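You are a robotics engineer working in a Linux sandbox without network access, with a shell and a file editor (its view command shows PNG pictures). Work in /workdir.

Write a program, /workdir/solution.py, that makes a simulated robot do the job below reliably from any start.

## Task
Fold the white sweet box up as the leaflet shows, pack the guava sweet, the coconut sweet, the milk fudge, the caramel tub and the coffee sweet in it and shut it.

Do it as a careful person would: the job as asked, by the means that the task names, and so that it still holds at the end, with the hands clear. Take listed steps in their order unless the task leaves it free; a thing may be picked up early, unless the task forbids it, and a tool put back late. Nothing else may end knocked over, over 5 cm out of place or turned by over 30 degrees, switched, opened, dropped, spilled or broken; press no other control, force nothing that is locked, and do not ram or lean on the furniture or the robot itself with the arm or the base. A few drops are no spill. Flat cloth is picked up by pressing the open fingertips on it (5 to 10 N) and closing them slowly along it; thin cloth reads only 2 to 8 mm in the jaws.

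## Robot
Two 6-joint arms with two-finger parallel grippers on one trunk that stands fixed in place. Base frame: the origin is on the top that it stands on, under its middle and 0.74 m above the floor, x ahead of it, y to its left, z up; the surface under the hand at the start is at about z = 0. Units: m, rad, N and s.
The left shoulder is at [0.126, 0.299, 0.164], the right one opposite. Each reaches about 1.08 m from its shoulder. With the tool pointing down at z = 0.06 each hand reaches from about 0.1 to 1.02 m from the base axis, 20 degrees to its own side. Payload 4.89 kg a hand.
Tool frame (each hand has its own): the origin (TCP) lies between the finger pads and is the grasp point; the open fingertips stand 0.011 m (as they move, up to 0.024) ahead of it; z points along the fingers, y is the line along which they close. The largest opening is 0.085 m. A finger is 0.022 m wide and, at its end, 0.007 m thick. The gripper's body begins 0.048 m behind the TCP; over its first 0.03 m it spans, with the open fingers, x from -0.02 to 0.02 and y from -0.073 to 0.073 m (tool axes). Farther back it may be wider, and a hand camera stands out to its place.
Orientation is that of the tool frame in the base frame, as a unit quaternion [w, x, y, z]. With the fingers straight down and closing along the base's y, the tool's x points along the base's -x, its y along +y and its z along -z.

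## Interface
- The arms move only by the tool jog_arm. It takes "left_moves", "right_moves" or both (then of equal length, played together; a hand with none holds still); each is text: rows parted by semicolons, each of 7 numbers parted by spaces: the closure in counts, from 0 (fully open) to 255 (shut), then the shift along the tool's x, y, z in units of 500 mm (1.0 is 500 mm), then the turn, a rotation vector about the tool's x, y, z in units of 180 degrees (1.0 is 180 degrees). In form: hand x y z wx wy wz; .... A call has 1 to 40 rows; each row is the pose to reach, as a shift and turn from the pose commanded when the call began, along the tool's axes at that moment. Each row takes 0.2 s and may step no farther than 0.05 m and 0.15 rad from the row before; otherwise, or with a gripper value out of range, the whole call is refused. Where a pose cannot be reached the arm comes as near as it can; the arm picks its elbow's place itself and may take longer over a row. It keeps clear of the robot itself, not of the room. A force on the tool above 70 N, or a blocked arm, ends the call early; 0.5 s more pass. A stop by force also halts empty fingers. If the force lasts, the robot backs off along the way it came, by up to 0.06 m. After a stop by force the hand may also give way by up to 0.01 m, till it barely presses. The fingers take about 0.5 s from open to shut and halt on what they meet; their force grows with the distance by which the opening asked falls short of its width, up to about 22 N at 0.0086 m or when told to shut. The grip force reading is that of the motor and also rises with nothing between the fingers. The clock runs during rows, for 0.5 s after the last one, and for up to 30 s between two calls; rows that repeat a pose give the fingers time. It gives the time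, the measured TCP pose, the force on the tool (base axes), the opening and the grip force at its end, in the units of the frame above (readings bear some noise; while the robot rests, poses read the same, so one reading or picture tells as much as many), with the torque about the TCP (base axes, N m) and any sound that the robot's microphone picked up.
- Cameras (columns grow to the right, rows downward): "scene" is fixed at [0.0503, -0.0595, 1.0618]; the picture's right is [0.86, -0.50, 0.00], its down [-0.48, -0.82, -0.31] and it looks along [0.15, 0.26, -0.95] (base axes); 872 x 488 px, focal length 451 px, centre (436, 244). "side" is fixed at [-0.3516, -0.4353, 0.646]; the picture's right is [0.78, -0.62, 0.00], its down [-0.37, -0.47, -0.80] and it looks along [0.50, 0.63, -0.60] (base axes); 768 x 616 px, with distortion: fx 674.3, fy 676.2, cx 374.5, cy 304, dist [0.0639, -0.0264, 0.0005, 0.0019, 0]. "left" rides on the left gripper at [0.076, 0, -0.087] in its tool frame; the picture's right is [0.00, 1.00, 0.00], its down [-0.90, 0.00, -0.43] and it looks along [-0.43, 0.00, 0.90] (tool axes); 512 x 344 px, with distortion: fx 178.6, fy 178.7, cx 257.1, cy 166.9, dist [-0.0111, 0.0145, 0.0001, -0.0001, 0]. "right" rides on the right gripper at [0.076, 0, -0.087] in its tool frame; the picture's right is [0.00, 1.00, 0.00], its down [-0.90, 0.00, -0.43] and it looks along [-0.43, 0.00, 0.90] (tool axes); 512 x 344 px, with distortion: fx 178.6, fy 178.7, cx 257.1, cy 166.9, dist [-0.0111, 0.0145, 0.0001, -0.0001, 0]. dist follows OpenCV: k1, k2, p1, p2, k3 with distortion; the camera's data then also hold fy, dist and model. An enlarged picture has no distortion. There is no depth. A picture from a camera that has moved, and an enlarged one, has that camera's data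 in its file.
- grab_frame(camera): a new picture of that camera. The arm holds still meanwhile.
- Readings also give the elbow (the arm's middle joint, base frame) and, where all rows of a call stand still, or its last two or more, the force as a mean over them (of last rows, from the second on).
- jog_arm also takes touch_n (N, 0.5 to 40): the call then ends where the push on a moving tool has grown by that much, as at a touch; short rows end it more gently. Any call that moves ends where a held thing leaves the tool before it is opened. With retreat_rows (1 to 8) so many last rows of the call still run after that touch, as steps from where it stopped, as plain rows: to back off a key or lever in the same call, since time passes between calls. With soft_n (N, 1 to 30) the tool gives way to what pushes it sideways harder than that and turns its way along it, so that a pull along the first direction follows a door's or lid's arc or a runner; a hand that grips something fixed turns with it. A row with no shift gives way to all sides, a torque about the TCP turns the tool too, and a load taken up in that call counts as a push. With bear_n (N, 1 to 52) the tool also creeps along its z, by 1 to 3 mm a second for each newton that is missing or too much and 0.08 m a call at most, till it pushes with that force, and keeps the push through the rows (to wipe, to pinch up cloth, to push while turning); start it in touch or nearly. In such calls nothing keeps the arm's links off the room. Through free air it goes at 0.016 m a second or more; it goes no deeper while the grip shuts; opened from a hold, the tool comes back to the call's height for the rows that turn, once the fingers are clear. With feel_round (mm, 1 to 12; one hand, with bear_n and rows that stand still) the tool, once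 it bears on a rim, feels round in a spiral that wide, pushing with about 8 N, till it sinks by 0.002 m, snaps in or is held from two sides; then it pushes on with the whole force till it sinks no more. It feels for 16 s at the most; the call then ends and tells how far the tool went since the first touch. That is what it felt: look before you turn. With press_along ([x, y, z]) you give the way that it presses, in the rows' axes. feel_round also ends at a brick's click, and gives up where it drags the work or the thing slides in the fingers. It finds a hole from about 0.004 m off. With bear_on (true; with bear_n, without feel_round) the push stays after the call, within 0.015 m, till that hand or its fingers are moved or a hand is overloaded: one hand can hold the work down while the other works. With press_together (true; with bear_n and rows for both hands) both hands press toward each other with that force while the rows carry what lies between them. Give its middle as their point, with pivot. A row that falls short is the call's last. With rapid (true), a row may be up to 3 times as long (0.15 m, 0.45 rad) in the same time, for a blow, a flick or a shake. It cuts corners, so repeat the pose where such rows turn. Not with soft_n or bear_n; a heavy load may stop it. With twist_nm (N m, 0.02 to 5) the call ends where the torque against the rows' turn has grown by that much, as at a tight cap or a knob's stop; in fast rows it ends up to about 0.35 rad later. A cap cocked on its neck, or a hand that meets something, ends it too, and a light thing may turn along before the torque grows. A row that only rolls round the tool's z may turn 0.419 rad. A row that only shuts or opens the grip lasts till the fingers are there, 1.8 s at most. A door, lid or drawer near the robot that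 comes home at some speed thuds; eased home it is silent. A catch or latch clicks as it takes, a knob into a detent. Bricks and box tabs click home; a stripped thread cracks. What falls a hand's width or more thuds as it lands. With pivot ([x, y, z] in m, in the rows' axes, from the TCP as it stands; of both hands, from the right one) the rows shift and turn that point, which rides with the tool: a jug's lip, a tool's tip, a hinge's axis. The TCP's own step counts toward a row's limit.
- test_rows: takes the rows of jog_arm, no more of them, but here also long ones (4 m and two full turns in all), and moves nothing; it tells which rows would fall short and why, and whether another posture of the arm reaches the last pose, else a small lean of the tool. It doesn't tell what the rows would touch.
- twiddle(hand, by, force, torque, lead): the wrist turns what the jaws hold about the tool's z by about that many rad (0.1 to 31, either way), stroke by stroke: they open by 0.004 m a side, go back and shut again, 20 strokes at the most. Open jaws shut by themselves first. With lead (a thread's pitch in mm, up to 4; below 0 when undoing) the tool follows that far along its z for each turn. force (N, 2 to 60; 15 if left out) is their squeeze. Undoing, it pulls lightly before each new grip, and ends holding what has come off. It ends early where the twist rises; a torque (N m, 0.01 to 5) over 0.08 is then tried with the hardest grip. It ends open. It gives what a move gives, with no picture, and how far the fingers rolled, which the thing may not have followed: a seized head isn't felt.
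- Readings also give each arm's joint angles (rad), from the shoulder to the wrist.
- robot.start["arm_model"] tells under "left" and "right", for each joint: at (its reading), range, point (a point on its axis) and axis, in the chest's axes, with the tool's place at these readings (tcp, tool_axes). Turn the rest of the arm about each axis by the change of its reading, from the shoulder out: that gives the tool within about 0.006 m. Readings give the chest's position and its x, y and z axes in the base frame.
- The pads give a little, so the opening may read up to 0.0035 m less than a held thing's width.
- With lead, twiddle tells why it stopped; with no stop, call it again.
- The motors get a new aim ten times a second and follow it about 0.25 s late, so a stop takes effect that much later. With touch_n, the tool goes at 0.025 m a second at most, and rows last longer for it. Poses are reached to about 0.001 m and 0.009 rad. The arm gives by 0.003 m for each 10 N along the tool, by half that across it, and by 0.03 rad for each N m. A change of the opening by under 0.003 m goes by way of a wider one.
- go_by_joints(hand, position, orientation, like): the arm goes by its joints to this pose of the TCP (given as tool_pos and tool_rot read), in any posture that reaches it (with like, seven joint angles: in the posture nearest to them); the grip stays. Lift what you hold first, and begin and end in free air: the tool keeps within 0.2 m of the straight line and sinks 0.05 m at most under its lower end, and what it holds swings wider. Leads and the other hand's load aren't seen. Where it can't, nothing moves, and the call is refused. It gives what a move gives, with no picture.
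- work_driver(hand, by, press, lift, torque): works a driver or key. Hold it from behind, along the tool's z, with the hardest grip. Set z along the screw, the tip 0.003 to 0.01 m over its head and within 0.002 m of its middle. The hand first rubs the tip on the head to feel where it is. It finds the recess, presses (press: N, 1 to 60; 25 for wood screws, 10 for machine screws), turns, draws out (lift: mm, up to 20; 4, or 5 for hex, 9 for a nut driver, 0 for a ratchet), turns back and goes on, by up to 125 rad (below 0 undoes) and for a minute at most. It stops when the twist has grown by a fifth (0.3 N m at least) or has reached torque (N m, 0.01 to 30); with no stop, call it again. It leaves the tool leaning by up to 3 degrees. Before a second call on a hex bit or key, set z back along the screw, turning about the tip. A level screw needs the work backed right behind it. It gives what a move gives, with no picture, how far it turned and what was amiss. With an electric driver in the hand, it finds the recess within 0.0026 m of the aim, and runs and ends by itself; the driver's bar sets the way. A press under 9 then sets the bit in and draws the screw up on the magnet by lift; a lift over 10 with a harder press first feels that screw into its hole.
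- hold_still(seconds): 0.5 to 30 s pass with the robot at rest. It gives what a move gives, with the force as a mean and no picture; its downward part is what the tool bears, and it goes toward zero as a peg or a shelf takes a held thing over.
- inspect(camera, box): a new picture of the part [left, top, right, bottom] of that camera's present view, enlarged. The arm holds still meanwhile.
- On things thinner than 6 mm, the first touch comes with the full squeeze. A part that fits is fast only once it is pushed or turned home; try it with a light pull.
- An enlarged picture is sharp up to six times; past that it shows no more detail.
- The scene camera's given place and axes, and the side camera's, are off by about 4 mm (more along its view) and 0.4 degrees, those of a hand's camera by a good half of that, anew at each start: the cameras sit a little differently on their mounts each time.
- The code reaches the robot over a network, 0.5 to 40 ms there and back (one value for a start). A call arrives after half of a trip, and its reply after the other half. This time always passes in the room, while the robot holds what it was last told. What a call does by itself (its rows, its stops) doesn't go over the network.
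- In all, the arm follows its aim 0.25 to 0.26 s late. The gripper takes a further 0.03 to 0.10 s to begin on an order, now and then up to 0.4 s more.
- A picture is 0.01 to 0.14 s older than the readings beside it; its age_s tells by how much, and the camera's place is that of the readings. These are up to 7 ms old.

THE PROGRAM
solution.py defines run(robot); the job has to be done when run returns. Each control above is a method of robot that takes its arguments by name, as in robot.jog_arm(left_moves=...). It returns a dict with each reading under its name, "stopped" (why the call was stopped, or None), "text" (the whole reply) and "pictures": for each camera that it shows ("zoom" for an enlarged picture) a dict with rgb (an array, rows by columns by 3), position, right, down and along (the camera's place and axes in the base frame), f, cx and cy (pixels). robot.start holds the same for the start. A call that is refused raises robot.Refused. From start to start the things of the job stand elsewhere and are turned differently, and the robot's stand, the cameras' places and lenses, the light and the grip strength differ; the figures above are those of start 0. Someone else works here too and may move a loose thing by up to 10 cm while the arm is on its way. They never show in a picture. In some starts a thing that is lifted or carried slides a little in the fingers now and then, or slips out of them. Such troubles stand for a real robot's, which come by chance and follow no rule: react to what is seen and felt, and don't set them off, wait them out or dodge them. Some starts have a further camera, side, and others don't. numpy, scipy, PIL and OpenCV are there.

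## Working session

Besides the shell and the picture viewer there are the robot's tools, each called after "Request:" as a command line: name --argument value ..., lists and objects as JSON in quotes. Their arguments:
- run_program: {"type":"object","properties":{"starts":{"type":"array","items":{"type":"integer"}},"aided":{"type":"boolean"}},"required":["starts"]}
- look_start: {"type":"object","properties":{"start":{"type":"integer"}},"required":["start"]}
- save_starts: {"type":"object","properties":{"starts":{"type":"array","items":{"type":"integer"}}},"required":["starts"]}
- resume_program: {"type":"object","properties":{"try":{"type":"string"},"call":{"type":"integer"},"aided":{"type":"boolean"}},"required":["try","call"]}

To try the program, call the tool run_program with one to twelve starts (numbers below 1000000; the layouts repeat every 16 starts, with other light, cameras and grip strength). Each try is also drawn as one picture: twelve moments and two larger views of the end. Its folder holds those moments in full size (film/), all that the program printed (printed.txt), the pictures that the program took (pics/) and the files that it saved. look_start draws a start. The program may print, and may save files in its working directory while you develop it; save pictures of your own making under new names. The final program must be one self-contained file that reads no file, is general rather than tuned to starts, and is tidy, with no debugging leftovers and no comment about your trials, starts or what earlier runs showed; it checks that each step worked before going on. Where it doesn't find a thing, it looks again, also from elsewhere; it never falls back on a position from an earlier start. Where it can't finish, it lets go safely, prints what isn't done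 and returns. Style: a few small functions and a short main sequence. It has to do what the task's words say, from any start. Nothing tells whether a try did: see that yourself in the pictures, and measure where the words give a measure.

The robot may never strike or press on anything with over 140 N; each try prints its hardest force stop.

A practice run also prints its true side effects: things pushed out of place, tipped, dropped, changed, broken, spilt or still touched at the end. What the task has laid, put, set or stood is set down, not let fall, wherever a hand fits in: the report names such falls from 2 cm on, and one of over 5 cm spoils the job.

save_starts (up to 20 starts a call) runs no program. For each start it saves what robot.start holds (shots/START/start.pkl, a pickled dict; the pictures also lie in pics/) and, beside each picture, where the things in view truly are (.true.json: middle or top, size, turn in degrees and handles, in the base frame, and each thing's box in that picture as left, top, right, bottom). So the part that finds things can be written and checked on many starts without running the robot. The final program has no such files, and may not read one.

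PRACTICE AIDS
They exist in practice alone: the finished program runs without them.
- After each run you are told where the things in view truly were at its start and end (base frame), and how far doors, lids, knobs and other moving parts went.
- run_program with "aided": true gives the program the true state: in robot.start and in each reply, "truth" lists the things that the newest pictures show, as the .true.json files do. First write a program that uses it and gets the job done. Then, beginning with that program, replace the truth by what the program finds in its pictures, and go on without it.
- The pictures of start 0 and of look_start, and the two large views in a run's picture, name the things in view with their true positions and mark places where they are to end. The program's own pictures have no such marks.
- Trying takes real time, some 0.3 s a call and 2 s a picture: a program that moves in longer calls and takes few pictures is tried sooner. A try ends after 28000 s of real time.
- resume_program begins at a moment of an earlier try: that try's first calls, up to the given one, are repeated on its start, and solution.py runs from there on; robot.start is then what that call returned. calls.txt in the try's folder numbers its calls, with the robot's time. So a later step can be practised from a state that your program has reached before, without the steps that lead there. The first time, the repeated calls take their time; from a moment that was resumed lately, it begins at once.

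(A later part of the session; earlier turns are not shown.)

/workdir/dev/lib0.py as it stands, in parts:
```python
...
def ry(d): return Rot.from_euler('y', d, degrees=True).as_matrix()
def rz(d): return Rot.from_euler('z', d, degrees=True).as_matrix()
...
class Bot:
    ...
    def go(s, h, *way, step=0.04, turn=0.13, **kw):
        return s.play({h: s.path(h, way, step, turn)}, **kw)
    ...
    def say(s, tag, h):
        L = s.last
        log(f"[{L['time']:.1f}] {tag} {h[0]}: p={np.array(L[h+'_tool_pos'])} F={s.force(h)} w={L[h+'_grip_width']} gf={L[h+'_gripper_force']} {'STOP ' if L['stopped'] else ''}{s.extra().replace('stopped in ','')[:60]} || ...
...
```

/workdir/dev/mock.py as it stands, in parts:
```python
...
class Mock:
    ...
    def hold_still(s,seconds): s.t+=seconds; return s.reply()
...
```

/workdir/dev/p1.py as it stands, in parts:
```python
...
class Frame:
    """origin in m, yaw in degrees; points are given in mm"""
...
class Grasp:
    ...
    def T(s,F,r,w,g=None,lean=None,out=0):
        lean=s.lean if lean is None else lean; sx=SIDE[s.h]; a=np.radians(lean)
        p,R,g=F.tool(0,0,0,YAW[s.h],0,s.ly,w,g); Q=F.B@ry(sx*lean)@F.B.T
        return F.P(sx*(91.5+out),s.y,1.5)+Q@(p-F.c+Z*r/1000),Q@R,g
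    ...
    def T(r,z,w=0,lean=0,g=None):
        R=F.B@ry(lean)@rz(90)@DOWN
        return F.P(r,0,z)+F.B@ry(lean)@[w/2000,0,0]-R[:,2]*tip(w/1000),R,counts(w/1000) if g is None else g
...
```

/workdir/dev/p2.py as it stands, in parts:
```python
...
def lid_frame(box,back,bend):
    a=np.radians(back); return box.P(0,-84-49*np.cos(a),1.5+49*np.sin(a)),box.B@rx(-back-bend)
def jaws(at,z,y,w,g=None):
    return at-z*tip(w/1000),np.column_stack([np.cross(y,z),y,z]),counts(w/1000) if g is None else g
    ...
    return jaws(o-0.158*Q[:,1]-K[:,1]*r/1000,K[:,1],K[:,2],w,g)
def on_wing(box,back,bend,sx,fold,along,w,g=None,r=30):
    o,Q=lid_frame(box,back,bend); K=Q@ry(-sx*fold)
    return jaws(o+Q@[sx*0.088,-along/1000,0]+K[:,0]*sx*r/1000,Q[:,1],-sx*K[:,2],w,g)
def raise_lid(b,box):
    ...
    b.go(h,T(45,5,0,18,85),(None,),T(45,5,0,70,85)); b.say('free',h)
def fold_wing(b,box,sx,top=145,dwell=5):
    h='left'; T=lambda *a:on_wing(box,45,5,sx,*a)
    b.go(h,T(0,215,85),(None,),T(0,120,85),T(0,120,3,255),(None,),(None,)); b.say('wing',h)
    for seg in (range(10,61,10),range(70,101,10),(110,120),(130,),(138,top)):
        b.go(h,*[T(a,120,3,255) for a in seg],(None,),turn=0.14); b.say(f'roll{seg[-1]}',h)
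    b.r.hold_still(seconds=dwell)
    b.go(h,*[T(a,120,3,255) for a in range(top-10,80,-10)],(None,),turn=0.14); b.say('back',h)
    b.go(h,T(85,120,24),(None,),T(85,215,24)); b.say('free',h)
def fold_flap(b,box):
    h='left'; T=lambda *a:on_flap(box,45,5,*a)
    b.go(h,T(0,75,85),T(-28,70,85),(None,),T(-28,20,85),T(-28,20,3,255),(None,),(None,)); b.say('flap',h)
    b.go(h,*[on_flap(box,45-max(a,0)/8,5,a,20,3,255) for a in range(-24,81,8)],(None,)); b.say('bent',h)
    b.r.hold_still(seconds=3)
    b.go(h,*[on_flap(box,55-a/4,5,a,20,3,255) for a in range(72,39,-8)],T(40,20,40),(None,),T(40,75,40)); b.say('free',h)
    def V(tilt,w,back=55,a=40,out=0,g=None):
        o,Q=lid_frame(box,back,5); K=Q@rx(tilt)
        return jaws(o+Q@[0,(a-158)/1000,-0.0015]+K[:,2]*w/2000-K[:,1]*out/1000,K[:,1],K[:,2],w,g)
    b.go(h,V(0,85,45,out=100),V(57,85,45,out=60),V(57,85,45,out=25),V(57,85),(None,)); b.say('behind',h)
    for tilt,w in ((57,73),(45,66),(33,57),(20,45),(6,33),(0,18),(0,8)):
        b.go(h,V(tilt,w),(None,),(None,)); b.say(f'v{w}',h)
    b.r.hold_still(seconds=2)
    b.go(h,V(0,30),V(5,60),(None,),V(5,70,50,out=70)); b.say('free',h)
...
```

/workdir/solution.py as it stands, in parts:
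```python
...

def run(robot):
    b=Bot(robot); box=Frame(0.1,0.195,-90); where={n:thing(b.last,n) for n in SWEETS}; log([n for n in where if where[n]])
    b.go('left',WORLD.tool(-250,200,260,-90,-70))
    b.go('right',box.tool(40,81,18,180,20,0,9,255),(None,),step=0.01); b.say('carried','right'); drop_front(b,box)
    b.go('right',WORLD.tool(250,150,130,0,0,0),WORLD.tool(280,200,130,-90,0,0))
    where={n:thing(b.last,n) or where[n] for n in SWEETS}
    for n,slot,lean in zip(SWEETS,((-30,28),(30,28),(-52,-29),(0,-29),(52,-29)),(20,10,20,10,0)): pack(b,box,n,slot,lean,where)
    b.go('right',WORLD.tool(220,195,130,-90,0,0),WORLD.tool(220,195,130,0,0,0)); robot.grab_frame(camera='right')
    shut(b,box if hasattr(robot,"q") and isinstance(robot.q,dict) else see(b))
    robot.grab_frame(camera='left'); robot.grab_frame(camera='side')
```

Request:
resume_program --try "033_start12" --call 131 --aided true

```text
start 12: the program ran to its end; ended at 410 s after 48 calls; force stops 7, the hardest at 87 N; side effects: sweet box lid is still touched; picture: runs/034_start12/film.png
truly, at the start (base frame, m): white sweet box middle [0.085, 0.176, 0.002], turned -179.0 degrees; guava sweet middle [0.299, 0.297, 0.018], turned -86.0 degrees; white sweet box inside top [0.085, 0.175, 0.003], turned -179.0 degrees; coconut sweet middle [0.299, 0.207, 0.018], turned -90.0 degrees; milk fudge middle [0.298, 0.117, 0.018], turned -96.0 degrees; caramel tub middle [0.298, 0.027, 0.018], turned -90.0 degrees; coffee sweet middle [0.298, -0.063, 0.018], turned -87.0 degrees; sweet box leaflet middle [0.513, 0.045, 0.133], turned -73.0 degrees; yellow face cloth middle [0.356, 0.613, 0.02], its own corners [[0.258, 0.627, 0.003], [0.335, 0.555, 0.003], [0.529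, 0.632, 0.003], [0.325, 0.723, 0.005]], 34% lying open; sweets board middle [0.298, 0.117, 0.005], turned -90.0 degrees; white sweet box left front ear middle [0.2, 0.288, 0.002], turned to -0.0 degrees (shut 90.0, open 0.0); white sweet box left back ear middle [0.203, 0.07, 0.002], turned to 0.0 degrees (shut 90.0, open 0.0); white sweet box left lid wing middle [0.195, -0.037, 0.002], turned to 0.0 degrees (shut 90.0, open 0.0)
truly, at the end (base frame, m): white sweet box middle [0.146, 0.202, 0.002], turned 89.0 degrees; guava sweet middle [0.172, 0.23, 0.012], turned -92.0 degrees; white sweet box inside top [0.145, 0.203, 0.003], turned 89.0 degrees; coconut sweet middle [0.116, 0.25, 0.012], turned -89.0 degrees; milk fudge middle [0.11, 0.2, 0.012], turned -90.0 degrees; caramel tub middle [0.111, 0.147, 0.012], turned -96.0 degrees; coffee sweet middle [0.174, 0.171, 0.012], turned -90.0 degrees; white sweet box lid middle [0.116, 0.203, 0.109], turned to 40.8 degrees (shut 90.0, open 0.0); white sweet box lid flap middle [0.182, 0.202, 0.152], turned to 97.7 degrees (shut 90.0, open 0.0); white sweet box wall top middle [0.227, 0.201, 0.051], turned to 80.5 degrees (shut 90.0, open 0.0); white sweet box inner wall middle [0.224, 0.201, 0.028], turned to 98.6 degrees (shut 90.0, open 0.0); white sweet box front wall middle [0.231, 0.2, 0.026], turned to 89.5 degrees (shut 90.0, open 0.0); white sweet box left lid wing middle [0.13, 0.111, 0.099], turned to 74.4 degrees (shut 90.0, open 0.0); white sweet box left front ear middle [0.226, 0.138, 0.027], turned to 89.9 degrees (shut 90.0, open 0.0); white sweet box right lid wing middle [0.134, 0.295, 0.099], turned to 73.9 degrees (shut 90.0, open 0.0); white sweet box back wall middle [0.063, 0.204, 0.026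], turned to 91.2 degrees (shut 90.0, open 0.0)
truly, parts that move: white sweet box left front ear turns from 90 (shut) to 0 (open) degrees: -0 at the start, -0 to 90.9 on the way, 89.9 at the end; white sweet box left back ear turns from 90 (shut) to 0 (open) degrees: 0 at the start, 0 to 109 on the way, 109 at the end; white sweet box left lid wing turns from 90 (shut) to 0 (open) degrees: 0 at the start, 0 to 84.8 on the way, 74.4 at the end; white sweet box wall top turns from 90 (shut) to 0 (open) degrees: 87.9 at the start, 80.5 to 87.9 on the way, 80.5 at the end; white sweet box inner wall turns from 90 (shut) to 0 (open) degrees: 92.7 at the start, 91.7 to 98.6 on the way, 98.6 at the end; white sweet box front wall turns from 90 (shut) to 0 (open) degrees: 89.5 at the start, 89.4 to 90.6 on the way, 89.5 at the end; white sweet box left side turns from 90 (shut) to 0 (open) degrees: 90.1 at the start, 90.1 to 90.2 on the way, 90.2 at the end; white sweet box lid flap turns from 90 (shut) to 0 (open) degrees: -33.9 at the start, -33.9 to 172 on the way, 97.7 at the end
```

```bash
cd /workdir; cat last.sh; cut -c1-260 runs/034_start12/log.txt
```

```text
#!/bin/bash
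# last.sh [n runs] [width] [grep]
cd /workdir; date; for d in $(ls -d runs/*/ | tail -${1:-1}); do echo $d; grep -E "${3:-.}" $d/log.txt | sed -E 's/ +/ /g; s/\[ /[/g' | sed -E "s/(rbe|lbe|rfe|lfe|rs|ls|fw|wt|iw)=(88|89|90|91|92|93);? ?//g" | cut -c1-${2:-200}; done
restored /workdir/runs/033_start12/states.txt
['guava sweet', 'coffee sweet', 'coconut sweet', 'milk fudge', 'caramel tub']
[303.9] carried r: p=[0.1812 0.1471 0.0448] F=[-0.7 -0.7  6.3] w=0.0098 gf=38.8  || BOX [100, 194, 2] 90 t0; lfe=90; wt=88; iw=93; fw=90; ls=90; rs=90; lbe=93; lf=98
[305.2] let go r: p=[0.1795 0.1453 0.1051] F=[-0.2  0.1 -0.3] w=0.0364 gf=0.1  || BOX [101, 194, 2] 90 t0; wt=87; lfe=90; iw=92; fw=89; ls=90; lbe=93; rs=90; lf=98
[314.0] grip guava sweet r: p=[0.3013 0.2896 0.039 ] F=[ 0.3 -0.1 -0.5] w=0.0362 gf=39.0  || BOX [101, 194, 2] 90 t0; fw=89; wt=87; iw=92; lf=98; lfe=90; rs=90; l=-1; ls=90
[316.8] above r: p=[0.1294 0.2189 0.1226] F=[ 0.4 -0.1 -0.2] w=0.0362 gf=38.9  || BOX [101, 194, 2] 90 t0; wt=87; iw=92; fw=89; rs=90; lfe=90; rbe=92; ls=90; lbe=93; bw=38
[318.5] down r: p=[0.1285 0.2164 0.0332] F=[-0.5 -0.2 -0.4] w=0.0362 gf=38.9  || BOX [101, 194, 2] 90 t0; iw=92; wt=87; fw=89; rs=90; lfe=90; rbe=92; ls=90; bw=38; lbe=93
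[320.3] up r: p=[0.13   0.2166 0.1209] F=[ 0.  -0.2  0.4] w=0.0427 gf=0.0  || BOX [104, 194, 2] 90 t0; wt=87; iw=92; fw=89; rs=90; lfe=90; rbe=92; ls=90; lbe=93; bw=37
[324.6] grip coffee sweet r: p=[ 0.2976 -0.0663  0.0378] F=[-1.1 -1.  -0.4] w=0.0342 gf=38.9  || BOX [104, 194, 2] 90 t0; lf=98; lfe=90; ls=90; l=-1; rlw=84; llw=85; fw=89
[327.9] above r: p=[0.1273 0.1606 0.1196] F=[0.5 0.6 0.1] w=0.0342 gf=38.7  || BOX [104, 194, 2] 90 t0; wt=87; iw=92; ls=90; lfe=90; fw=89; lbe=93; rs=90; bw=37; rbe=92
[329.7] down r: p=[0.1288 0.1617 0.0328] F=[-0.5  0.2  0.4] w=0.0342 gf=38.8  || BOX [104, 194, 2] 90 t0; iw=92; lfe=90; ls=90; wt=87; fw=89; lbe=93; rs=90; bw=37; rbe=92
[331.8] up r: p=[0.1267 0.1626 0.1171] F=[ 0.2 -0.1 -0.3] w=0.0412 gf=0.0  || BOX [104, 194, 2] 90 t0; wt=87; iw=92; ls=90; lfe=90; fw=89; lbe=93; rs=90; bw=37; rbe=92
[335.3] grip coconut sweet r: p=[0.2978 0.2016 0.0368] F=[ 0.   0.5 -0.2] w=0.0478 gf=39.0  || BOX [104, 194, 2] 90 t0; fw=89; wt=87; iw=92; lfe=90; lf=98; rs=90; ls=90
  SHORT right 0.0045 
[338.2] above r: p=[0.0696 0.2377 0.1148] F=[ 0.1  0.3 -0.8] w=0.0478 gf=38.2  || BOX [104, 194, 2] 90 t0; rbe=92; rs=90; bw=37; wt=87; lbe=93; iw=92; rlw=84; fw=89; l=-1
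[340.0] down r: p=[0.0699 0.2394 0.0303] F=[-0.4 -0.6 -0.3] w=0.0478 gf=38.6  || BOX [104, 194, 2] 90 t0; rbe=92; rs=90; bw=37; lbe=93; iw=92; wt=87; fw=89; ls=90; lfe=90
[341.7] up r: p=[0.0716 0.2382 0.1153] F=[-0.9 -0.2  0.9] w=0.0551 gf=0.0  || BOX [104, 194, 2] 90 t0; rbe=91; rs=90; bw=37; wt=87; iw=92; lbe=93; fw=89; rlw=84; ls=90
[345.6] grip milk fudge r: p=[0.2973 0.113  0.035 ] F=[ 0.1 -0.1  0.7] w=0.0438 gf=38.5  || BOX [104, 194, 2] 90 t0; lfe=90; fw=89; wt=87; iw=92; lf=98; ls=90; rs=90
[348.6] above r: p=[0.0731 0.1904 0.119 ] F=[-0.5  0.3 -0.6] w=0.0438 gf=38.5  || BOX [104, 194, 2] 90 t0; lbe=93; rbe=91; bw=37; wt=87; ls=90; rs=90; iw=92; fw=89; lfe=90
[350.3] down r: p=[0.072  0.1906 0.0314] F=[ 0.8  0.2 -1.3] w=0.0438 gf=38.4  || BOX [104, 194, 2] 90 t0; bw=37; lbe=93; rbe=91; ls=90; rs=90; iw=92; wt=87; fw=89; lfe=90
[352.1] up r: p=[0.0703 0.1915 0.1157] F=[ 0.4 -0.3 -0.1] w=0.0507 gf=0.0  || BOX [104, 194, 2] 90 t0; lbe=93; rbe=91; bw=37; ls=90; wt=87; rs=90; iw=92; fw=89; lfe=90
[356.1] grip caramel tub r: p=[0.2974 0.0281 0.0339] F=[-0.9  0.7 -1. ] w=0.0473 gf=38.6  || BOX [104, 194, 2] 90 t0; lfe=90; lf=98; fw=89; wt=87; iw=92; ls=90; l=-1
[359.3] above r: p=[0.0707 0.1431 0.1166] F=[-0.3  0.2 -0.3] w=0.0473 gf=38.7  || BOX [104, 194, 2] 90 t0; lbe=93; ls=90; bw=37; wt=87; lfe=90; iw=92; llw=85; rbe=91; fw=89
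[361.0] down r: p=[0.0714 0.1444 0.0284] F=[-1.2 -0.1  0.2] w=0.0472 gf=38.0  || BOX [104, 194, 2] 90 t0; lbe=93; ls=90; bw=37; lfe=90; iw=92; rbe=91; wt=87; fw=89; rs=90
[362.8] up r: p=[0.07   0.1426 0.1137] F=[ 0.4  0.1 -0.3] w=0.0548 gf=0.1  || BOX [104, 194, 2] 90 t0; lbe=90; ls=90; bw=37; wt=87; lfe=90; iw=92; llw=85; rbe=91; fw=89
[371.1] fence r: p=[0.2091 0.1945 0.046 ] F=[-0.1  0.2  0.2] w=0.0 gf=30.5  || BOX [104, 194, 2] 90 t0; wt=87; fw=89; iw=92; lfe=90; rs=90; ls=90; lf=98; rbe=91
[373.9] behind l: p=[-0.11    0.1945  0.1069] F=[ 0.1 -0.5  0.6] w=0.0002 gf=31.4  || BOX [104, 194, 2] 90 t0; wt=87; fw=89; iw=92; l=-1; lf=98; lfe=90; llw=85; rlw=84
[375.6] s60,5 l: p=[-0.0738  0.1935  0.1385] F=[-0.1 -0.1  0. ] w=0.0002 gf=30.8  || BOX [104, 194, 2] 90 t0; wt=87; fw=89; iw=92; l=1; lf=98; lfe=90; llw=85; rlw=84
    R [0.3 0.2 0.2]
[377.4] s75,10 l: p=[-0.0266  0.1946  0.1583] F=[-1.3 -1.4  0.3] w=0.0002 gf=31.4  || BOX [104, 194, 2] 90 t0; wt=87; fw=89; iw=92; l=4; lf=98; lfe=90; llw=85; rlw=84
    R [ 0.4 -0.1 -0.9]
[378.9] s88,15 l: p=[0.0166 0.1955 0.1591] F=[-0.6 -0.9  0.5] w=0.0002 gf=31.1  || BOX [105, 194, 2] 90 t0; wt=87; fw=89; iw=92; l=10; lf=98; lfe=90; rlw=84; llw=85
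    R [0.1 0.2 0.7]
[380.1] s90,25 l: p=[0.0387 0.1959 0.154 ] F=[-2.4  0.9 -0.8] w=0.0002 gf=31.7  || BOX [105, 194, 2] 90 t0; wt=87; fw=89; iw=92; l=23; lfe=90; lf=98; rlw=84; llw=85
    R [ 1.5 -1.   0.7]
[381.2] s90,35 l: p=[0.0551 0.1952 0.146 ] F=[-1.6  0.   0.6] w=0.0002 gf=31.6  || BOX [105, 194, 2] 90 t0; wt=87; fw=89; l=33; iw=92; lfe=90; lf=98; rlw=84; llw=85; bw=90
    R [ 0.9 -0.2  0.9]
[382.4] s90,45 l: p=[0.0669 0.1943 0.1381] F=[-6.7  0.1  7.3] w=0.0002 gf=32.1  || BOX [106, 194, 2] 90 t0; wt=87; fw=90; l=41; iw=92; lfe=90; lf=98; rlw=83; llw=84; bw=91
    R [ 2.7 -0.2  0. ]
[383.5] s90,55 l: p=[0.0737 0.1926 0.1377] F=[-28.7   6.9  39.5] w=0.0002 gf=28.8  || BOX [111, 193, 1] 91 t0; wt=87; fw=90; l=41; iw=92; lfe=91; lf=98; rlw=79; llw=80; bw=91
    R [13.6 -1.6  0.5]
[384.5] s90,62 l: p=[0.0752 0.1914 0.1389] F=[-5.1 -0.7  6.4] w=0.0002 gf=29.1 STOP row 2 (left hand): the force on the tool passed its limit at || BOX [113, 193, 2] 90 t0; wt=86; fw=90; l=41; iw=93; lfe=90; lf=98; llw=79; rlw=78
    R [3.2 0.  0.1]
[385.7] s90,69 l: p=[0.0792 0.1883 0.1393] F=[-3.9 -1.4  6.6] w=0.0002 gf=28.2 STOP row 4 (left hand): the force on the tool passed its limit at || BOX [116, 193, 2] 90 t0; wt=85; fw=90; l=41; iw=94; lfe=91; lf=98; llw=78; rlw=77
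    R [2.8 0.  0.1]
[386.9] s90,74 l: p=[0.0809 0.1879 0.1402] F=[-4.9 -1.2  8.5] w=0.0002 gf=28.3 STOP row 3 (left hand): the force on the tool passed its limit at || BOX [117, 193, 2] 90 t0; wt=84; fw=90; l=41; iw=95; lfe=90; lf=98; llw=77; rlw=77
    R [ 3.  -0.6 -1.7]
[388.0] s90,78 l: p=[0.0799 0.1872 0.1405] F=[-2.   2.4  1. ] w=0.0002 gf=31.6 STOP row 4 (left hand): the force on the tool passed its limit at || BOX [118, 192, 2] 90 t0; wt=83; fw=90; l=40; iw=96; lfe=90; lf=98; llw=76; rlw=76
    R [2.1 0.1 0.7]
[389.2] s90,82 l: p=[0.0832 0.1863 0.1409] F=[-5.7 -1.4  9.1] w=0.0002 gf=28.9 STOP row 4 (left hand): the force on the tool passed its limit at || BOX [119, 193, 2] 90 t0; wt=82; fw=90; l=41; iw=97; lfe=90; lf=98; llw=76; rlw=75
    R [ 3.  -1.   0.7]
[390.4] s90,86 l: p=[0.084  0.1851 0.1413] F=[-5.4 -2.1  7.2] w=0.0002 gf=29.3 STOP row 4 (left hand): the force on the tool passed its limit at || BOX [119, 192, 2] 90 t0; wt=82; fw=90; l=41; iw=97; lfe=90; lf=98; llw=75; rlw=74
    R [3.6 0.  0.2]
[391.6] s90,90 l: p=[0.0837 0.1846 0.1406] F=[-5.4 -2.4  8.9] w=0.0002 gf=29.2 STOP row 4 (left hand): the force on the tool passed its limit at || BOX [120, 194, 2] 89 t0; wt=81; fw=90; l=41; iw=98; lfe=90; lf=98; llw=75; rlw=74
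    R [3.7 0.7 0.4]
[398.5] off l: p=[0.0959 0.1917 0.1421] F=[-33.2  -7.4  30.7] w=0.0002 gf=29.0  || BOX [129, 199, 2] 87 t0; wt=81; fw=91; iw=98; l=41; lf=98; lfe=91; llw=74; rlw=74
[399.8] off r: p=[0.2164 0.1946 0.1114] F=[ 0.5  0.4 -0.2] w=0.0 gf=31.1  || BOX [146, 202, 2] 89 t0; l=41; lf=98; wt=80; iw=99; fw=90; llw=74; lfe=90; rlw=74; bw=91
[410.3] later l: p=[0.104  0.1952 0.1332] F=[-3.3 -1.3  8.5] w=0.0002 gf=29.2  || BOX [146, 202, 2] 89 t0; l=41; lf=98; wt=80; iw=99; fw=90; llw=74; lfe=90; rlw=74; bw=91
```

View /workdir/runs/034_start12/film.png

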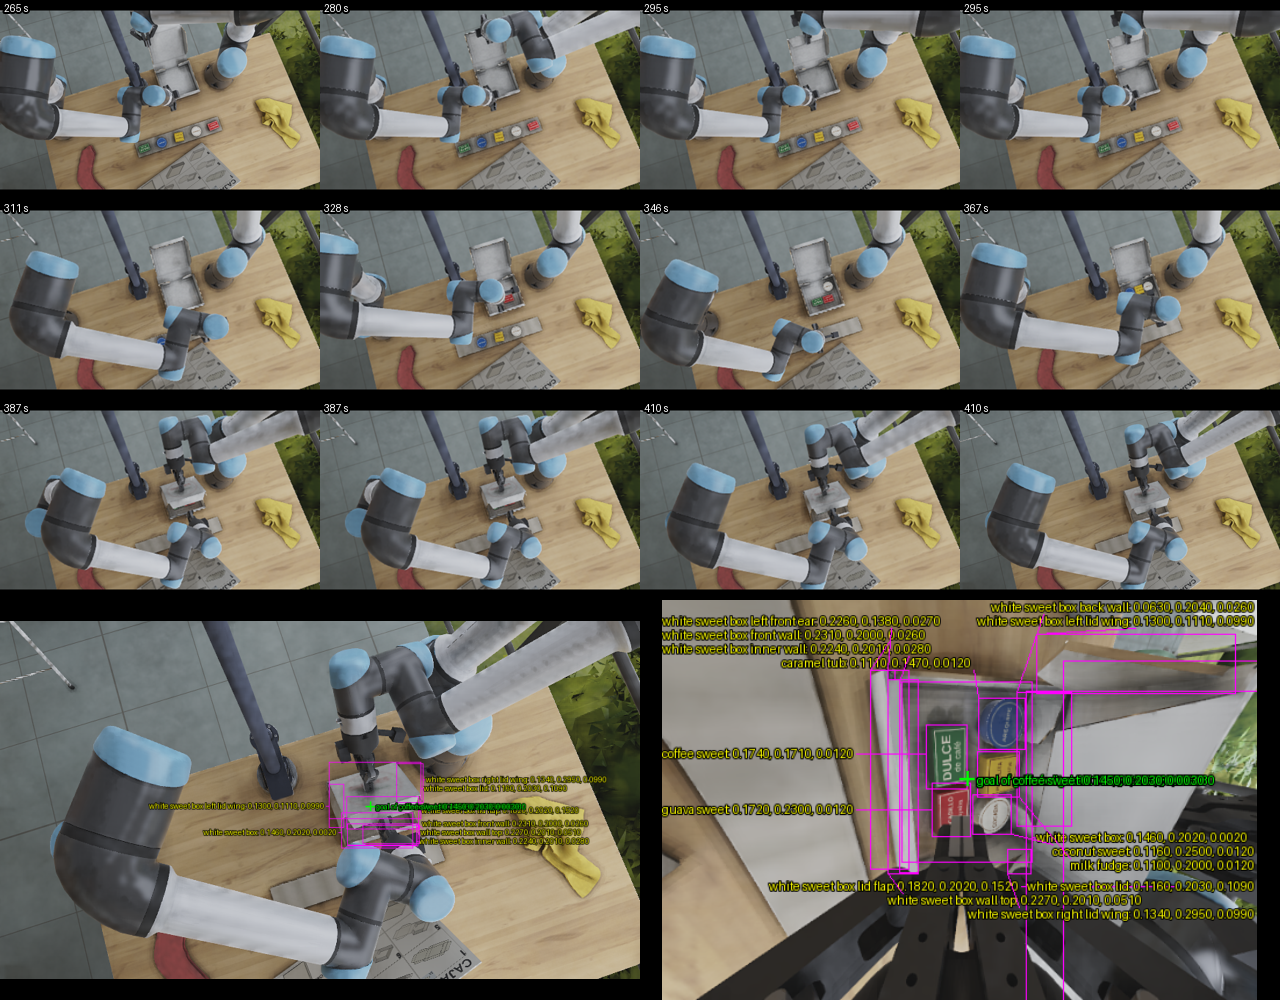

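```bash
cd /workdir; cat dev/tools.py; for r in 031 032 033; do echo == $r; grep -E "wing|roll|back|free" runs/${r}_start12/log.txt | sed -E 's/ +/ /g' | cut -c1-200; done; cat runs/033_start12/calls.txt | cut -c1-100 | tail -60
```

```text
import sys, json, glob, pickle
sys.path.insert(0,'/workdir/dev')
from lib0 import *
def load(path):
    c=json.load(open(path.replace('.png','.json')))
    for k in ('position','right','down','along','dist'):
        if k in c: c[k]=np.array(c[k],float)
    c['rgb']=np.array(Image.open(path).convert('RGB')); return c
def ortho(cam,c,B,xr,yr,res,z=0.003):
    xs=np.arange(xr[0],xr[1],res); ys=np.arange(yr[0],yr[1],res)
    X,Y=np.meshgrid(xs,ys); P=np.stack([X,Y,0*X],-1)@B.T+[c[0],c[1],z]
    uv=project(cam,P).astype(np.float32)
    return cv2.remap(cam['rgb'],uv[...,0]-0.5,uv[...,1]-0.5,cv2.INTER_CUBIC), (uv[...,0]>2)&(uv[...,1]>2)&(uv[...,0]<cam['rgb'].shape[1]-2)&(uv[...,1]<cam['rgb'].shape[0]-2)
def montage(files,out,cols=3,w=None):
    ims=[Image.open(f).convert('RGB') for f in files]
    if w: ims=[i.resize((w,int(i.size[1]*w/i.size[0])),Image.LANCZOS) for i in ims]
    W=max(i.size[0] for i in ims); H=max(i.size[1] for i in ims)
    M=Image.new('RGB',(W*cols,H*((len(ims)+cols-1)//cols)))
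    from PIL import ImageDraw
    for k,(i,f) in enumerate(zip(ims,files)):
        ImageDraw.Draw(i).text((3,3),f.split('/')[-1],fill=(255,0,0)); M.paste(i,((k%cols)*W,(k//cols)*H))
    M.save(out)
HALF=[(0,-188),(31,-188),(33,-191),(65,-191),(67,-188),(85,-188),(88,-140),(88,-135),(93,-135),(93,-84),(94.5,-84),(94.5,-142),(128,-142),(138.5,-122),(138.5,-81),(140.5,-81),(140.5,81),(138.5,81),(138.5,117),(128,136.5),(94.5,136.5),(94.5,84),(92,84),(92,133),(88,133),(88,140),(98,143),(112,158),(128.5,184),(128.5,268),(88,284),(88,291),(83,291),(71,332),(0,332)]
OUT=np.array(HALF+[(-x,y) for x,y in HALF[::-1]])/1000
def truths(i):
    T={}
    for f in glob.glob(f'/workdir/shots/{i}/pics/*.true.json'):
        for t in json.load(open(f))['things']: T[t['name']]=t
    return T
== 031
[213.0] back l: p=[-0.217 0.2025 0.1894] F=[ 0.3 -2.2 -0.8] w=0.0029 gf=33.6 the left upper arm leant on something, up to 17 N | hardest || BOX [33, 198, 3] 90 t1; lfe=90; wt=88; iw=92; fw=90; ls=90; 
[214.4] free l: p=[-0.2421 0.2022 0.2191] F=[0. 0.3 0.7] w=0.0852 gf=0.1 hardest press of base, trunk or arm so far: 45 N || BOX [33, 197, 2] 91 t0; lfe=90; wt=88; iw=92; fw=90; ls=90; rfe=90; rs=90; 
[216.9] wing l: p=[-0.1814 0.322 0.1476] F=[-1.7 2.7 1.9] w=0.0034 gf=34.4 hardest press of base, trunk or arm so far: 45 N || BOX [32, 195, 2] 92 t0; lfe=90; wt=88; iw=92; fw=90; rlw=14; ls=90; rfe=9
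== 032
[214.0] back l: p=[-0.2186 0.1963 0.1885] F=[-0.6 -0.6 -1.3] w=0.0029 gf=33.5 || BOX [30, 196, 2] 90 t0; lfe=90; wt=88; iw=93; fw=90; ls=90; rfe=90; l=4; llw=1
[215.4] free l: p=[-0.2426 0.1976 0.2171] F=[0.1 0.4 0.6] w=0.0854 gf=0.1 || BOX [30, 195, 2] 90 t0; lfe=90; wt=88; iw=93; fw=90; lf=-9; ls=90; rfe=90; l=2; rs=90
[217.9] wing l: p=[-0.1825 0.3134 0.147 ] F=[ 0.2 0.4 -0.1] w=0.0029 gf=33.9 || BOX [30, 195, 2] 90 t0; lfe=90; wt=88; iw=93; fw=90; ls=90; rfe=90; lf=-9; l=3
[221.1] roll60 l: p=[-0.1622 0.2983 0.1636] F=[-0.4 0.5 1.7] w=0.0033 gf=33.8 || BOX [30, 195, 2] 90 t0; lfe=90; wt=88; iw=93; fw=90; rlw=59; ls=90; rfe=90; lf=-9; l=5
[223.4] roll100 l: p=[-0.1595 0.2777 0.1663] F=[-0.4 1.3 0.7] w=0.0033 gf=33.4 || BOX [30, 195, 2] 90 t0; lfe=90; wt=88; iw=93; fw=90; rlw=100; ls=90; lf=-9; l=5; rfe=90
[225.0] roll120 l: p=[-0.1615 0.2686 0.1637] F=[-1.6 0.2 1.5] w=0.0033 gf=32.9 || BOX [30, 195, 2] 90 t0; lfe=90; wt=88; iw=93; fw=90; rlw=119; lf=-18; ls=90; l=6; rfe=90
[226.1] roll130 l: p=[-0.1642 0.265 0.1623] F=[-2.2 1.8 2.2] w=0.0033 gf=34.1 || BOX [31, 196, 2] 89 t0; lfe=90; wt=88; iw=93; fw=90; rlw=128; lf=-31; ls=90; l=5; rfe=90
[227.3] roll145 l: p=[-0.1694 0.2593 0.1582] F=[-1.8 1.5 2. ] w=0.0033 gf=33.7 || BOX [31, 196, 2] 89 t0; lfe=90; wt=88; iw=93; fw=90; rlw=143; lf=-58; l=3; ls=90; rfe=90
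[236.0] back l: p=[-0.1588 0.2868 0.1661] F=[-2.8 1.6 3.1] w=0.0029 gf=33.5 || BOX [31, 195, 2] 90 t0; lfe=90; wt=88; iw=93; fw=90; rlw=84; ls=90; lf=-32; rfe=90; l=4
[238.2] free l: p=[-0.218 0.2847 0.2378] F=[-0.4 0.3 -0.8] w=0.0239 gf=0.2 || BOX [30, 195, 2] 90 t0; lfe=90; wt=88; iw=93; fw=90; ls=90; rfe=90; lf=-32; rlw=84; rs=90
[242.7] wing l: p=[-0.183 0.0761 0.145 ] F=[0.5 0.6 0.2] w=0.0026 gf=33.9 || BOX [30, 195, 2] 90 t0; lfe=90; wt=88; iw=93; fw=90; ls=90; rfe=90; lf=-32; l=4
[245.8] roll60 l: p=[-0.1616 0.0921 0.1628] F=[0.8 0.6 1.7] w=0.0033 gf=33.7 || BOX [30, 195, 2] 90 t0; lfe=90; wt=88; iw=93; fw=90; llw=60; ls=90; rfe=90; lf=-32; l=6
[248.2] roll100 l: p=[-0.1588 0.1117 0.1652] F=[1. 1. 0.7] w=0.0033 gf=33.8 || BOX [29, 194, 2] 90 t0; lfe=90; wt=88; iw=93; fw=90; llw=99; ls=90; lf=-32; l=7; rfe=90
[249.8] roll120 l: p=[-0.1616 0.1224 0.1633] F=[0.5 0.1 0.5] w=0.0033 gf=33.8 || BOX [29, 194, 2] 90 t0; lfe=90; wt=88; iw=93; fw=90; llw=119; lf=-32; ls=90; l=6; rfe=90
[250.9] roll130 l: p=[-0.1648 0.1268 0.161 ] F=[1.6 0.7 0.4] w=0.0033 gf=33.8 || BOX [29, 194, 2] 90 t0; lfe=90; wt=88; iw=93; fw=90; llw=129; lf=-33; ls=90; l=6; rfe=90
[252.1] roll145 l: p=[-0.1679 0.1315 0.1585] F=[-0.7 -0.5 1. ] w=0.0033 gf=33.6 || BOX [30, 194, 2] 91 t0; lfe=90; wt=88; iw=93; fw=90; llw=143; lf=-62; l=3; ls=90; rfe=90
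[265.7] back l: p=[-0.1589 0.1046 0.1656] F=[-0.1 -0.5 0.7] w=0.0031 gf=33.9 || BOX [30, 195, 2] 90 t0; lfe=90; wt=88; iw=93; fw=90; llw=85; ls=90; lf=-35; rfe=90; l=5
[267.5] free l: p=[-0.2187 0.1039 0.2372] F=[0.6 0.5 0.6] w=0.024 gf=0.2 || BOX [30, 195, 2] 90 t0; lfe=90; wt=88; iw=93; fw=90; ls=90; rfe=90; lf=-35; llw=85; rs=90
[280.5] free l: p=[-0.1907 0.1956 0.2557] F=[-0.3 -0.7 0.2] w=0.0403 gf=0.1 || BOX [30, 195, 2] 90 t0; lfe=90; wt=88; iw=93; fw=90; ls=90; rfe=90; lf=-35; rs=90; lbe=93
[298.3] free l: p=[-0.1824 0.1959 0.2255] F=[-0.1 0.1 -0.2] w=0.0704 gf=0.0 || BOX [31, 195, 2] 90 t0; lfe=90; wt=88; iw=93; fw=90; lf=-47; ls=90; rfe=90; l=7; rlw=84
== 033
[282.3] free l: p=[-0.1909 0.1963 0.2564] F=[-0.7 -0.1 -0.3] w=0.0402 gf=0.0 || BOX [30, 195, 2] 90 t0; lfe=90; wt=88; iw=93; fw=90; ls=90; lf=41; rfe=90; rs=90; lbe=93
[300.0] free l: p=[-0.183 0.1962 0.2264] F=[ 0.3 -0.8 0.1] w=0.0703 gf=0.1 || BOX [29, 195, 2] 90 t0; lfe=90; wt=88; iw=93; fw=90; lf=98; ls=90; rfe=90; l=-1; rlw=84
74 174.1 s jog_arm
75 175.2 s jog_arm
76 176.3 s jog_arm
77 177.7 s jog_arm
78 179.1 s jog_arm
79 180.7 s jog_arm
80 181.9 s jog_arm
81 183.2 s jog_arm
82 184.6 s jog_arm
83 186.1 s jog_arm
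84 187.3 s jog_arm
85 188.4 s jog_arm
86 189.6 s jog_arm
87 190.7 s jog_arm
88 191.9 s jog_arm
89 192.6 s jog_arm
90 195.6 s jog_arm
91 196.8 s jog_arm
92 199.1 s jog_arm
93 200.1 s jog_arm
94 202.4 s jog_arm
95 205.6 s jog_arm
96 207.9 s jog_arm
97 211.5 s hold_still
98 214.0 s jog_arm
99 215.4 s jog_arm
100 217.9 s jog_arm
101 221.1 s jog_arm
102 223.4 s jog_arm
103 225.0 s jog_arm
104 226.1 s jog_arm
105 227.3 s jog_arm
106 232.8 s hold_still
107 236.0 s jog_arm
108 237.7 s jog_arm
109 242.3 s jog_arm
110 245.4 s jog_arm
111 247.8 s jog_arm
112 249.3 s jog_arm
113 250.5 s jog_arm
114 251.6 s jog_arm
115 262.2 s hold_still
116 265.3 s jog_arm
117 267.1 s jog_arm
118 272.3 s jog_arm
119 276.4 s jog_arm
120 280.0 s hold_still
121 282.3 s jog_arm
122 286.5 s jog_arm
123 287.6 s jog_arm
124 289.0 s jog_arm
125 290.3 s jog_arm
126 291.7 s jog_arm
127 293.6 s jog_arm
128 294.7 s jog_arm
129 295.9 s jog_arm
130 298.4 s hold_still
131 300.0 s jog_arm
132 300.0 s grab_frame
133 300.1 s grab_frame
```

View /workdir/pics/leaf.png

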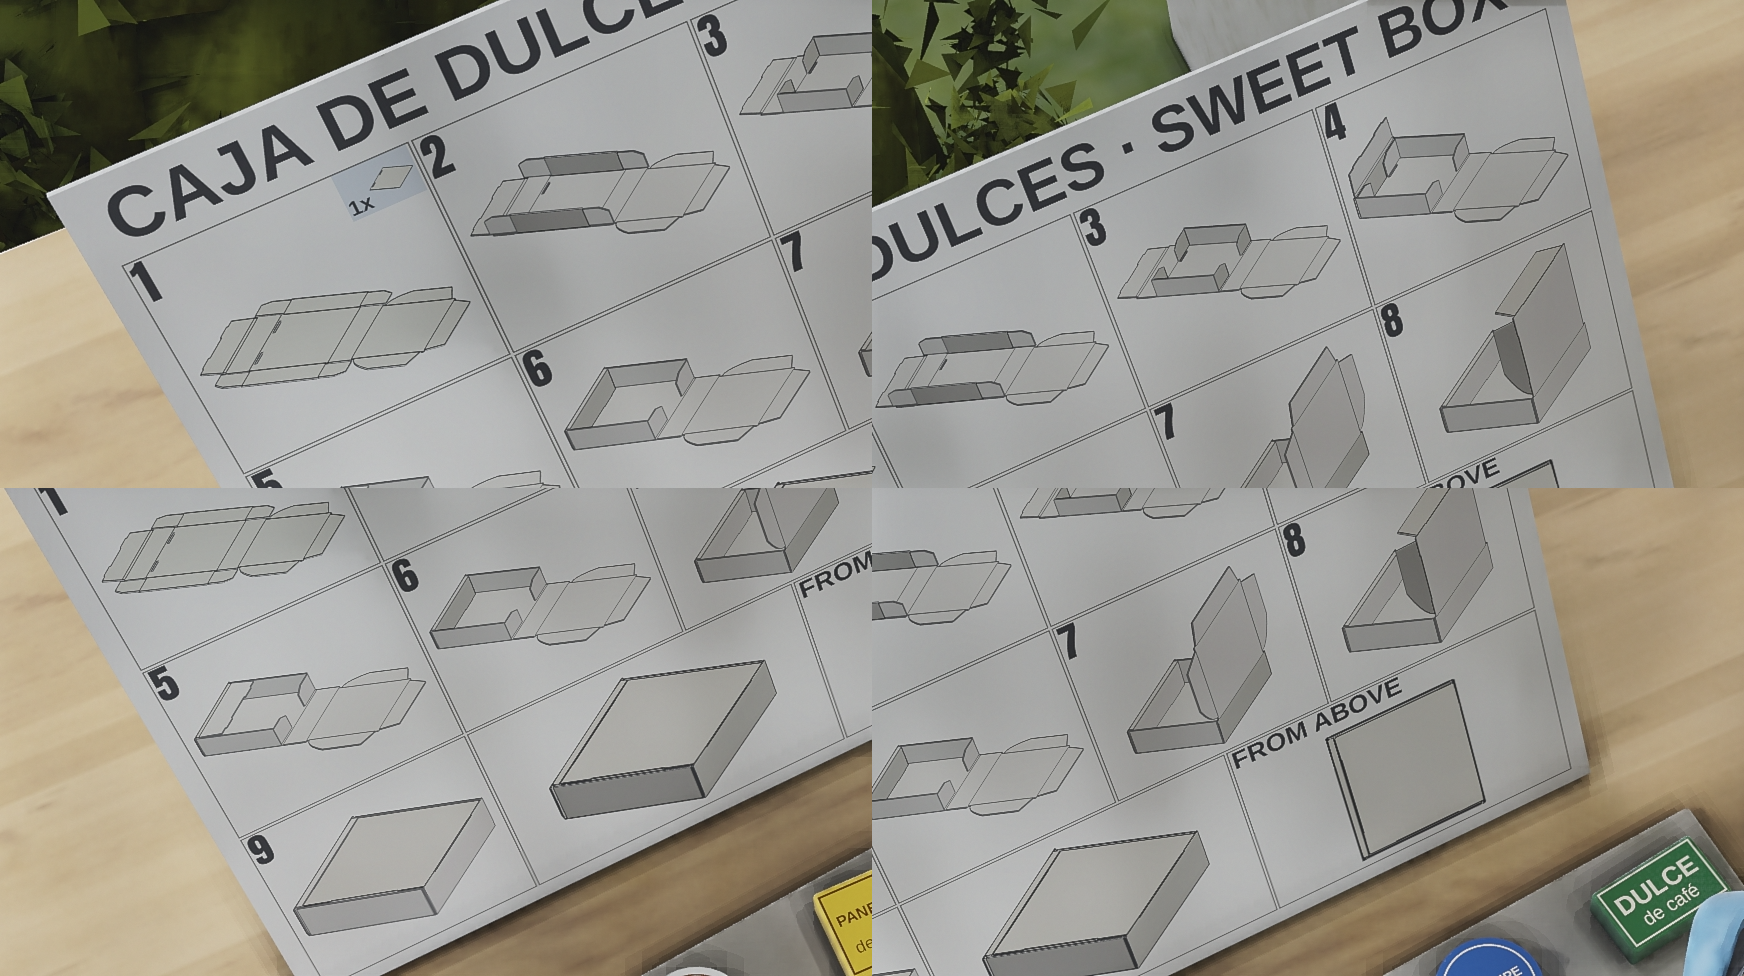

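```bash
cd /workdir; cat dev/mock.py; python3 - <<'E'
import re
s=open('dev/p2.py').read()
s=s.replace('''def on_wing(box,back,bend,sx,fold,along,w,g=None,r=30):
    o,Q=lid_frame(box,back,bend); K=Q@ry(-sx*fold)
    return jaws(o+Q@[sx*0.088,-along/1000,0]+K[:,0]*sx*r/1000,Q[:,1],-sx*K[:,2],w,g)''','''def on_wing(box,back,bend,sx,fold,out,w,g=None,r=33,tilt=15):
    o,Q=lid_frame(box,back,bend); K=Q@ry(-sx*fold); z=K@rz(sx*tilt)[:,1]
    return jaws(o+Q@[sx*0.088,-0.116,0]+K[:,0]*sx*r/1000-z*out/1000,z,-sx*K[:,2],w,g)''')
a=s.index('def fold_wing'); e=s.index('def fold_flap')
s=s[:a]+'''def fold_wing(b,box,sx,top=158,dwell=5):
    h='left'; T=lambda *a:on_wing(box,45,5,sx,*a)
    b.go(h,T(0,95,85),(None,),T(0,0,85),T(0,0,3,255),(None,),(None,)); b.say('wing',h)
    for seg in (range(8,129,8),(136,),(144,),(151,),(top,)):
        b.go(h,*[T(a,0,3,255) for a in seg],(None,),turn=0.14); b.say(f'roll{seg[-1]}',h)
    b.r.hold_still(seconds=dwell)
    b.go(h,*[T(a,0,3,255) for a in range(top-8,105,-8)],(None,),turn=0.14); b.say('back',h)
    b.go(h,T(102,0,30),T(94,0,30),(None,),T(94,95,30)); b.say('free',h)
'''+s[e:]
open('dev/p2.py','w').write(s)
open('dev/e21.py','w').write('''
def run(robot):
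    b=Bot(robot); box=Frame(0.03,0.195,-90)
    fold_wing(b,box,-1); fold_wing(b,box,1); fold_flap(b,box)
''')
E
cat dev/lib0.py dev/p1.py dev/p2.py dev/e21.py > solution.py; cd dev; python3 mock.py 033_start12:215.4 2>&1 | tail -40
```

```text
"""kinematic stand-in for the robot: reports rows with little clearance"""
import sys, pickle, importlib.util, traceback
sys.path.insert(0,'/workdir/dev')
import kin
from tools import *
class Mock:
    class Refused(Exception): pass
    def __init__(s,i,lim=0.036):
        s.start=pickle.load(open(f'/workdir/shots/{i}/start.pkl','rb')); s.truth=list(truths(i).values()); s.start['truth']=s.truth
        s.P={h:(np.array(s.start[h+'_tool_pos']),qmat(s.start[h+'_tool_rot'])) for h in ('left','right')}
        s.w={h:0.085 for h in s.P}; s.q={h:kin.ik(h,*s.P[h]) for h in s.P}; s.t=0; s.lim=lim; s.mock=True; s.n=0; s.worst=[]
    def reply(s):
        r=dict(time=s.t,stopped=None,text='',truth=s.truth,pictures=s.start['pictures'])
        for h in s.P:
            r.update({h+'_tool_pos':list(s.P[h][0].round(4)),h+'_tool_rot':mquat(s.P[h][1]),h+'_contact_force':[0,0,0],h+'_torque':[0,0,0],h+'_grip_width':round(s.w[h],4),h+'_gripper_force':0,h+'_joint angles':kin.q7(s.q[h])})
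        return r
    def jog_arm(s,left_moves=None,right_moves=None,**kw):
        rows={h:np.array([[float(v) for v in r.split()] for r in m.split(';')]) for h,m in (('left',left_moves),('right',right_moves)) if m}
        P0=dict(s.P); worst=(9,); s.n+=1
        n=len(next(iter(rows.values()))); assert n<=40
        if 'touch_n' in kw: n=max(1,int(n*0.6))
        for i in range(n):
            for h,r in rows.items():
                p=P0[h][0]+P0[h][1]@r[i,1:4]*0.5; R=P0[h][1]@Rot.from_rotvec(r[i,4:]*np.pi).as_matrix()
                k=3 if kw.get('rapid') else 1
                rv=Rot.from_matrix(s.P[h][1].T@R).as_rotvec()
                assert np.linalg.norm(p-s.P[h][0])<=0.05*k and np.linalg.norm(rv)<=(0.419 if np.linalg.norm(rv[:2])<1e-3 else 0.15*k),'step'
                s.P[h]=(p,R); s.w[h]=0.085*(1-r[i,0]/255); q=kin.ik(h,p,R)
                if q is None: worst=min(worst,(-1,'noik',h,i,tuple(p.round(3))))
                else:
                    if np.abs(q-s.q[h]).max()>1.5: worst=min(worst,(-0.6,'jump J%d'%(np.abs(q-s.q[h]).argmax()+1),h,i,tuple(p.round(3))))
                    s.q[h]=q
            for h in rows:
                o='left' if h=='right' else 'right'
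                c=kin.clear(h,s.q[h],s.w[h],other=kin.caps(o,s.q[o],s.w[o])); worst=min(worst,(round(float(c[0]),3),c[1],h,i,tuple(s.P[h][0].round(3))))
        s.t+=0.2*n+0.5
        if len(rows)==1 and 'right' in rows and max(P0['right'][0][2],s.P['right'][0][2])<0.03 and P0['right'][0][0]<0.17 and s.w['right']<0.001 and not kw and abs(P0['right'][0][2]-s.P['right'][0][2])<1e-4 and s.n<16:
            t=[t for t in s.truth if t['name']=='white sweet box'][0]; t['centre']=list(np.array(t['centre'])+0.8*(s.P['right'][0]-P0['right'][0]))
        if worst[0]<s.lim:
            fr=[f'{f.name}:{f.lineno}' for f in traceback.extract_stack() if 'solution' in f.filename or 'sol_' in f.filename]
            print('TIGHT',s.n,str(worst).replace('np.float64',''),fr[:3]); s.worst.append(worst)
        r=s.reply(); r['stopped']='touch' if 'touch_n' in kw else None; return r
    def hold_still(s,seconds): s.t+=seconds; return s.reply()
    def grab_frame(s,camera): return s.reply()
    def inspect(s,camera,box): return s.reply()
class Cut(Exception): pass
def loadsol(path):
    spec=importlib.util.spec_from_file_location('sol',path); m=importlib.util.module_from_spec(spec); spec.loader.exec_module(m); return m
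if __name__=='__main__':
    import os; os.chdir('/tmp')
    m=loadsol('/workdir/solution.py')
    for a in sys.argv[1:]:
        if ':' in a:      # run:call  -> state saved by the program
            d,n=a.split(':'); d=glob.glob(f'/workdir/runs/{d}*')[0]
            S=[json.loads(l) for l in open(d+'/states.txt')]; S=S[-1] if n=='end' else min(S,key=lambda r:abs(r['time']-float(n)))
            r=Mock(int(d.split('start')[-1])%16); r.start.update(S); r.truth=list({t["name"]:t for t in r.truth+(S.get("truth") or [])}.values()); r.start["truth"]=r.truth
            r.P={h:(np.array(S[h+'_tool_pos']),qmat(S[h+'_tool_rot'])) for h in r.P}; r.q={h:kin.ik(h,*r.P[h]) for h in r.P}; r.w={h:S[h+'_grip_width'] for h in r.P}
        else: r=Mock(int(a))
        m.run(r); print('start',a,'time',round(r.t),'calls',r.n)
TIGHT 10 (0.024, 'w1/tube', 'left', 3, ((-0.161), (0.077), (0.156))) ['run:339', 'fold_wing:293', 'go:61']
start 033_start12:215.4 time 71 calls 28
```

Request:
resume_program --try "033_start12" --call 99 --aided true

```text
start 12: the program ran to its end; ended at 290 s after 32 calls; force stops 0; side effects: sweet box front is still touched; sweet box inner is still touched; picture: runs/035_start12/film.png
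truly, at the start (base frame, m): white sweet box middle [0.085, 0.176, 0.002], turned -179.0 degrees; guava sweet middle [0.299, 0.297, 0.018], turned -86.0 degrees; white sweet box inside top [0.085, 0.175, 0.003], turned -179.0 degrees; coconut sweet middle [0.299, 0.207, 0.018], turned -90.0 degrees; milk fudge middle [0.298, 0.117, 0.018], turned -96.0 degrees; caramel tub middle [0.298, 0.027, 0.018], turned -90.0 degrees; coffee sweet middle [0.298, -0.063, 0.018], turned -87.0 degrees; sweet box leaflet middle [0.513, 0.045, 0.133], turned -73.0 degrees; yellow face cloth middle [0.356, 0.613, 0.02], its own corners [[0.258, 0.627, 0.003], [0.335, 0.555, 0.003], [0.529, 0.632, 0.003], [0.325, 0.723, 0.005]], 34% lying open; sweets board middle [0.298, 0.117, 0.005], turned -90.0 degrees; white sweet box left front ear middle [0.2, 0.288, 0.002], turned to -0.0 degrees (shut 90.0, open 0.0); white sweet box left back ear middle [0.203, 0.07, 0.002], turned to 0.0 degrees (shut 90.0, open 0.0); white sweet box left lid wing middle [0.195, -0.037, 0.002], turned to 0.0 degrees (shut 90.0, open 0.0)
truly, at the end (base frame, m): white sweet box middle [0.03, 0.195, 0.002], turned 90.0 degrees; guava sweet middle [0.299, 0.297, 0.018], turned -86.0 degrees; white sweet box inside top [0.028, 0.195, 0.004], turned 90.0 degrees; coconut sweet middle [0.299, 0.207, 0.018], turned -90.0 degrees; milk fudge middle [0.298, 0.117, 0.018], turned -96.0 degrees; caramel tub middle [0.298, 0.027, 0.018], turned -90.0 degrees; coffee sweet middle [0.298, -0.063, 0.018], turned -87.0 degrees; white sweet box left front ear middle [0.111, 0.133, 0.026], turned to 89.6 degrees (shut 90.0, open 0.0); white sweet box wall top middle [0.111, 0.195, 0.052], turned to 88.0 degrees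 (shut 90.0, open 0.0); white sweet box inner wall middle [0.107, 0.195, 0.028], turned to 92.6 degrees (shut 90.0, open 0.0); white sweet box front wall middle [0.114, 0.195, 0.027], turned to 89.6 degrees (shut 90.0, open 0.0); white sweet box left side middle [0.03, 0.103, 0.026], turned to 90.1 degrees (shut 90.0, open 0.0); white sweet box lid flap middle [-0.225, 0.194, 0.138], turned to 60.8 degrees (shut 90.0, open 0.0); white sweet box right front ear middle [0.111, 0.257, 0.027], turned to 89.6 degrees (shut 90.0, open 0.0); white sweet box lid middle [-0.16, 0.194, 0.075], turned to -5.1 degrees (shut 90.0, open 0.0); white sweet box right lid wing middle [-0.152, 0.282, 0.093], turned to 88.9 degrees (shut 90.0, open 0.0)
truly, parts that move: white sweet box left front ear turns from 90 (shut) to 0 (open) degrees: -0 at the start, -0 to 89.6 on the way, 89.6 at the end; white sweet box left back ear turns from 90 (shut) to 0 (open) degrees: 0 at the start, 0 to 93.1 on the way, 93 at the end; white sweet box left lid wing turns from 90 (shut) to 0 (open) degrees: 0 at the start, 0 to 148.7 on the way, 87.7 at the end; white sweet box back wall turns from 90 (shut) to 0 (open) degrees: 0.3 at the start, -0.5 to 0.4 on the way, -0.5 at the end; white sweet box wall top turns from 90 (shut) to 0 (open) degrees: 87.7 at the start, 87.7 to 88 on the way, 88 at the end; white sweet box right back ear turns from 90 (shut) to 0 (open) degrees: 91.6 at the start, 91.6 to 91.6 on the way, 91.6 at the end; white sweet box inner wall turns from 90 (shut) to 0 (open) degrees: 91.4 at the start, 91.4 to 92.7 on the way, 92.6 at the end; white sweet box front wall turns from 90 (shut) to 0 (open) degrees: 89.4 at the start, 89.4 to 90 on the way, 89.6 at the end
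```

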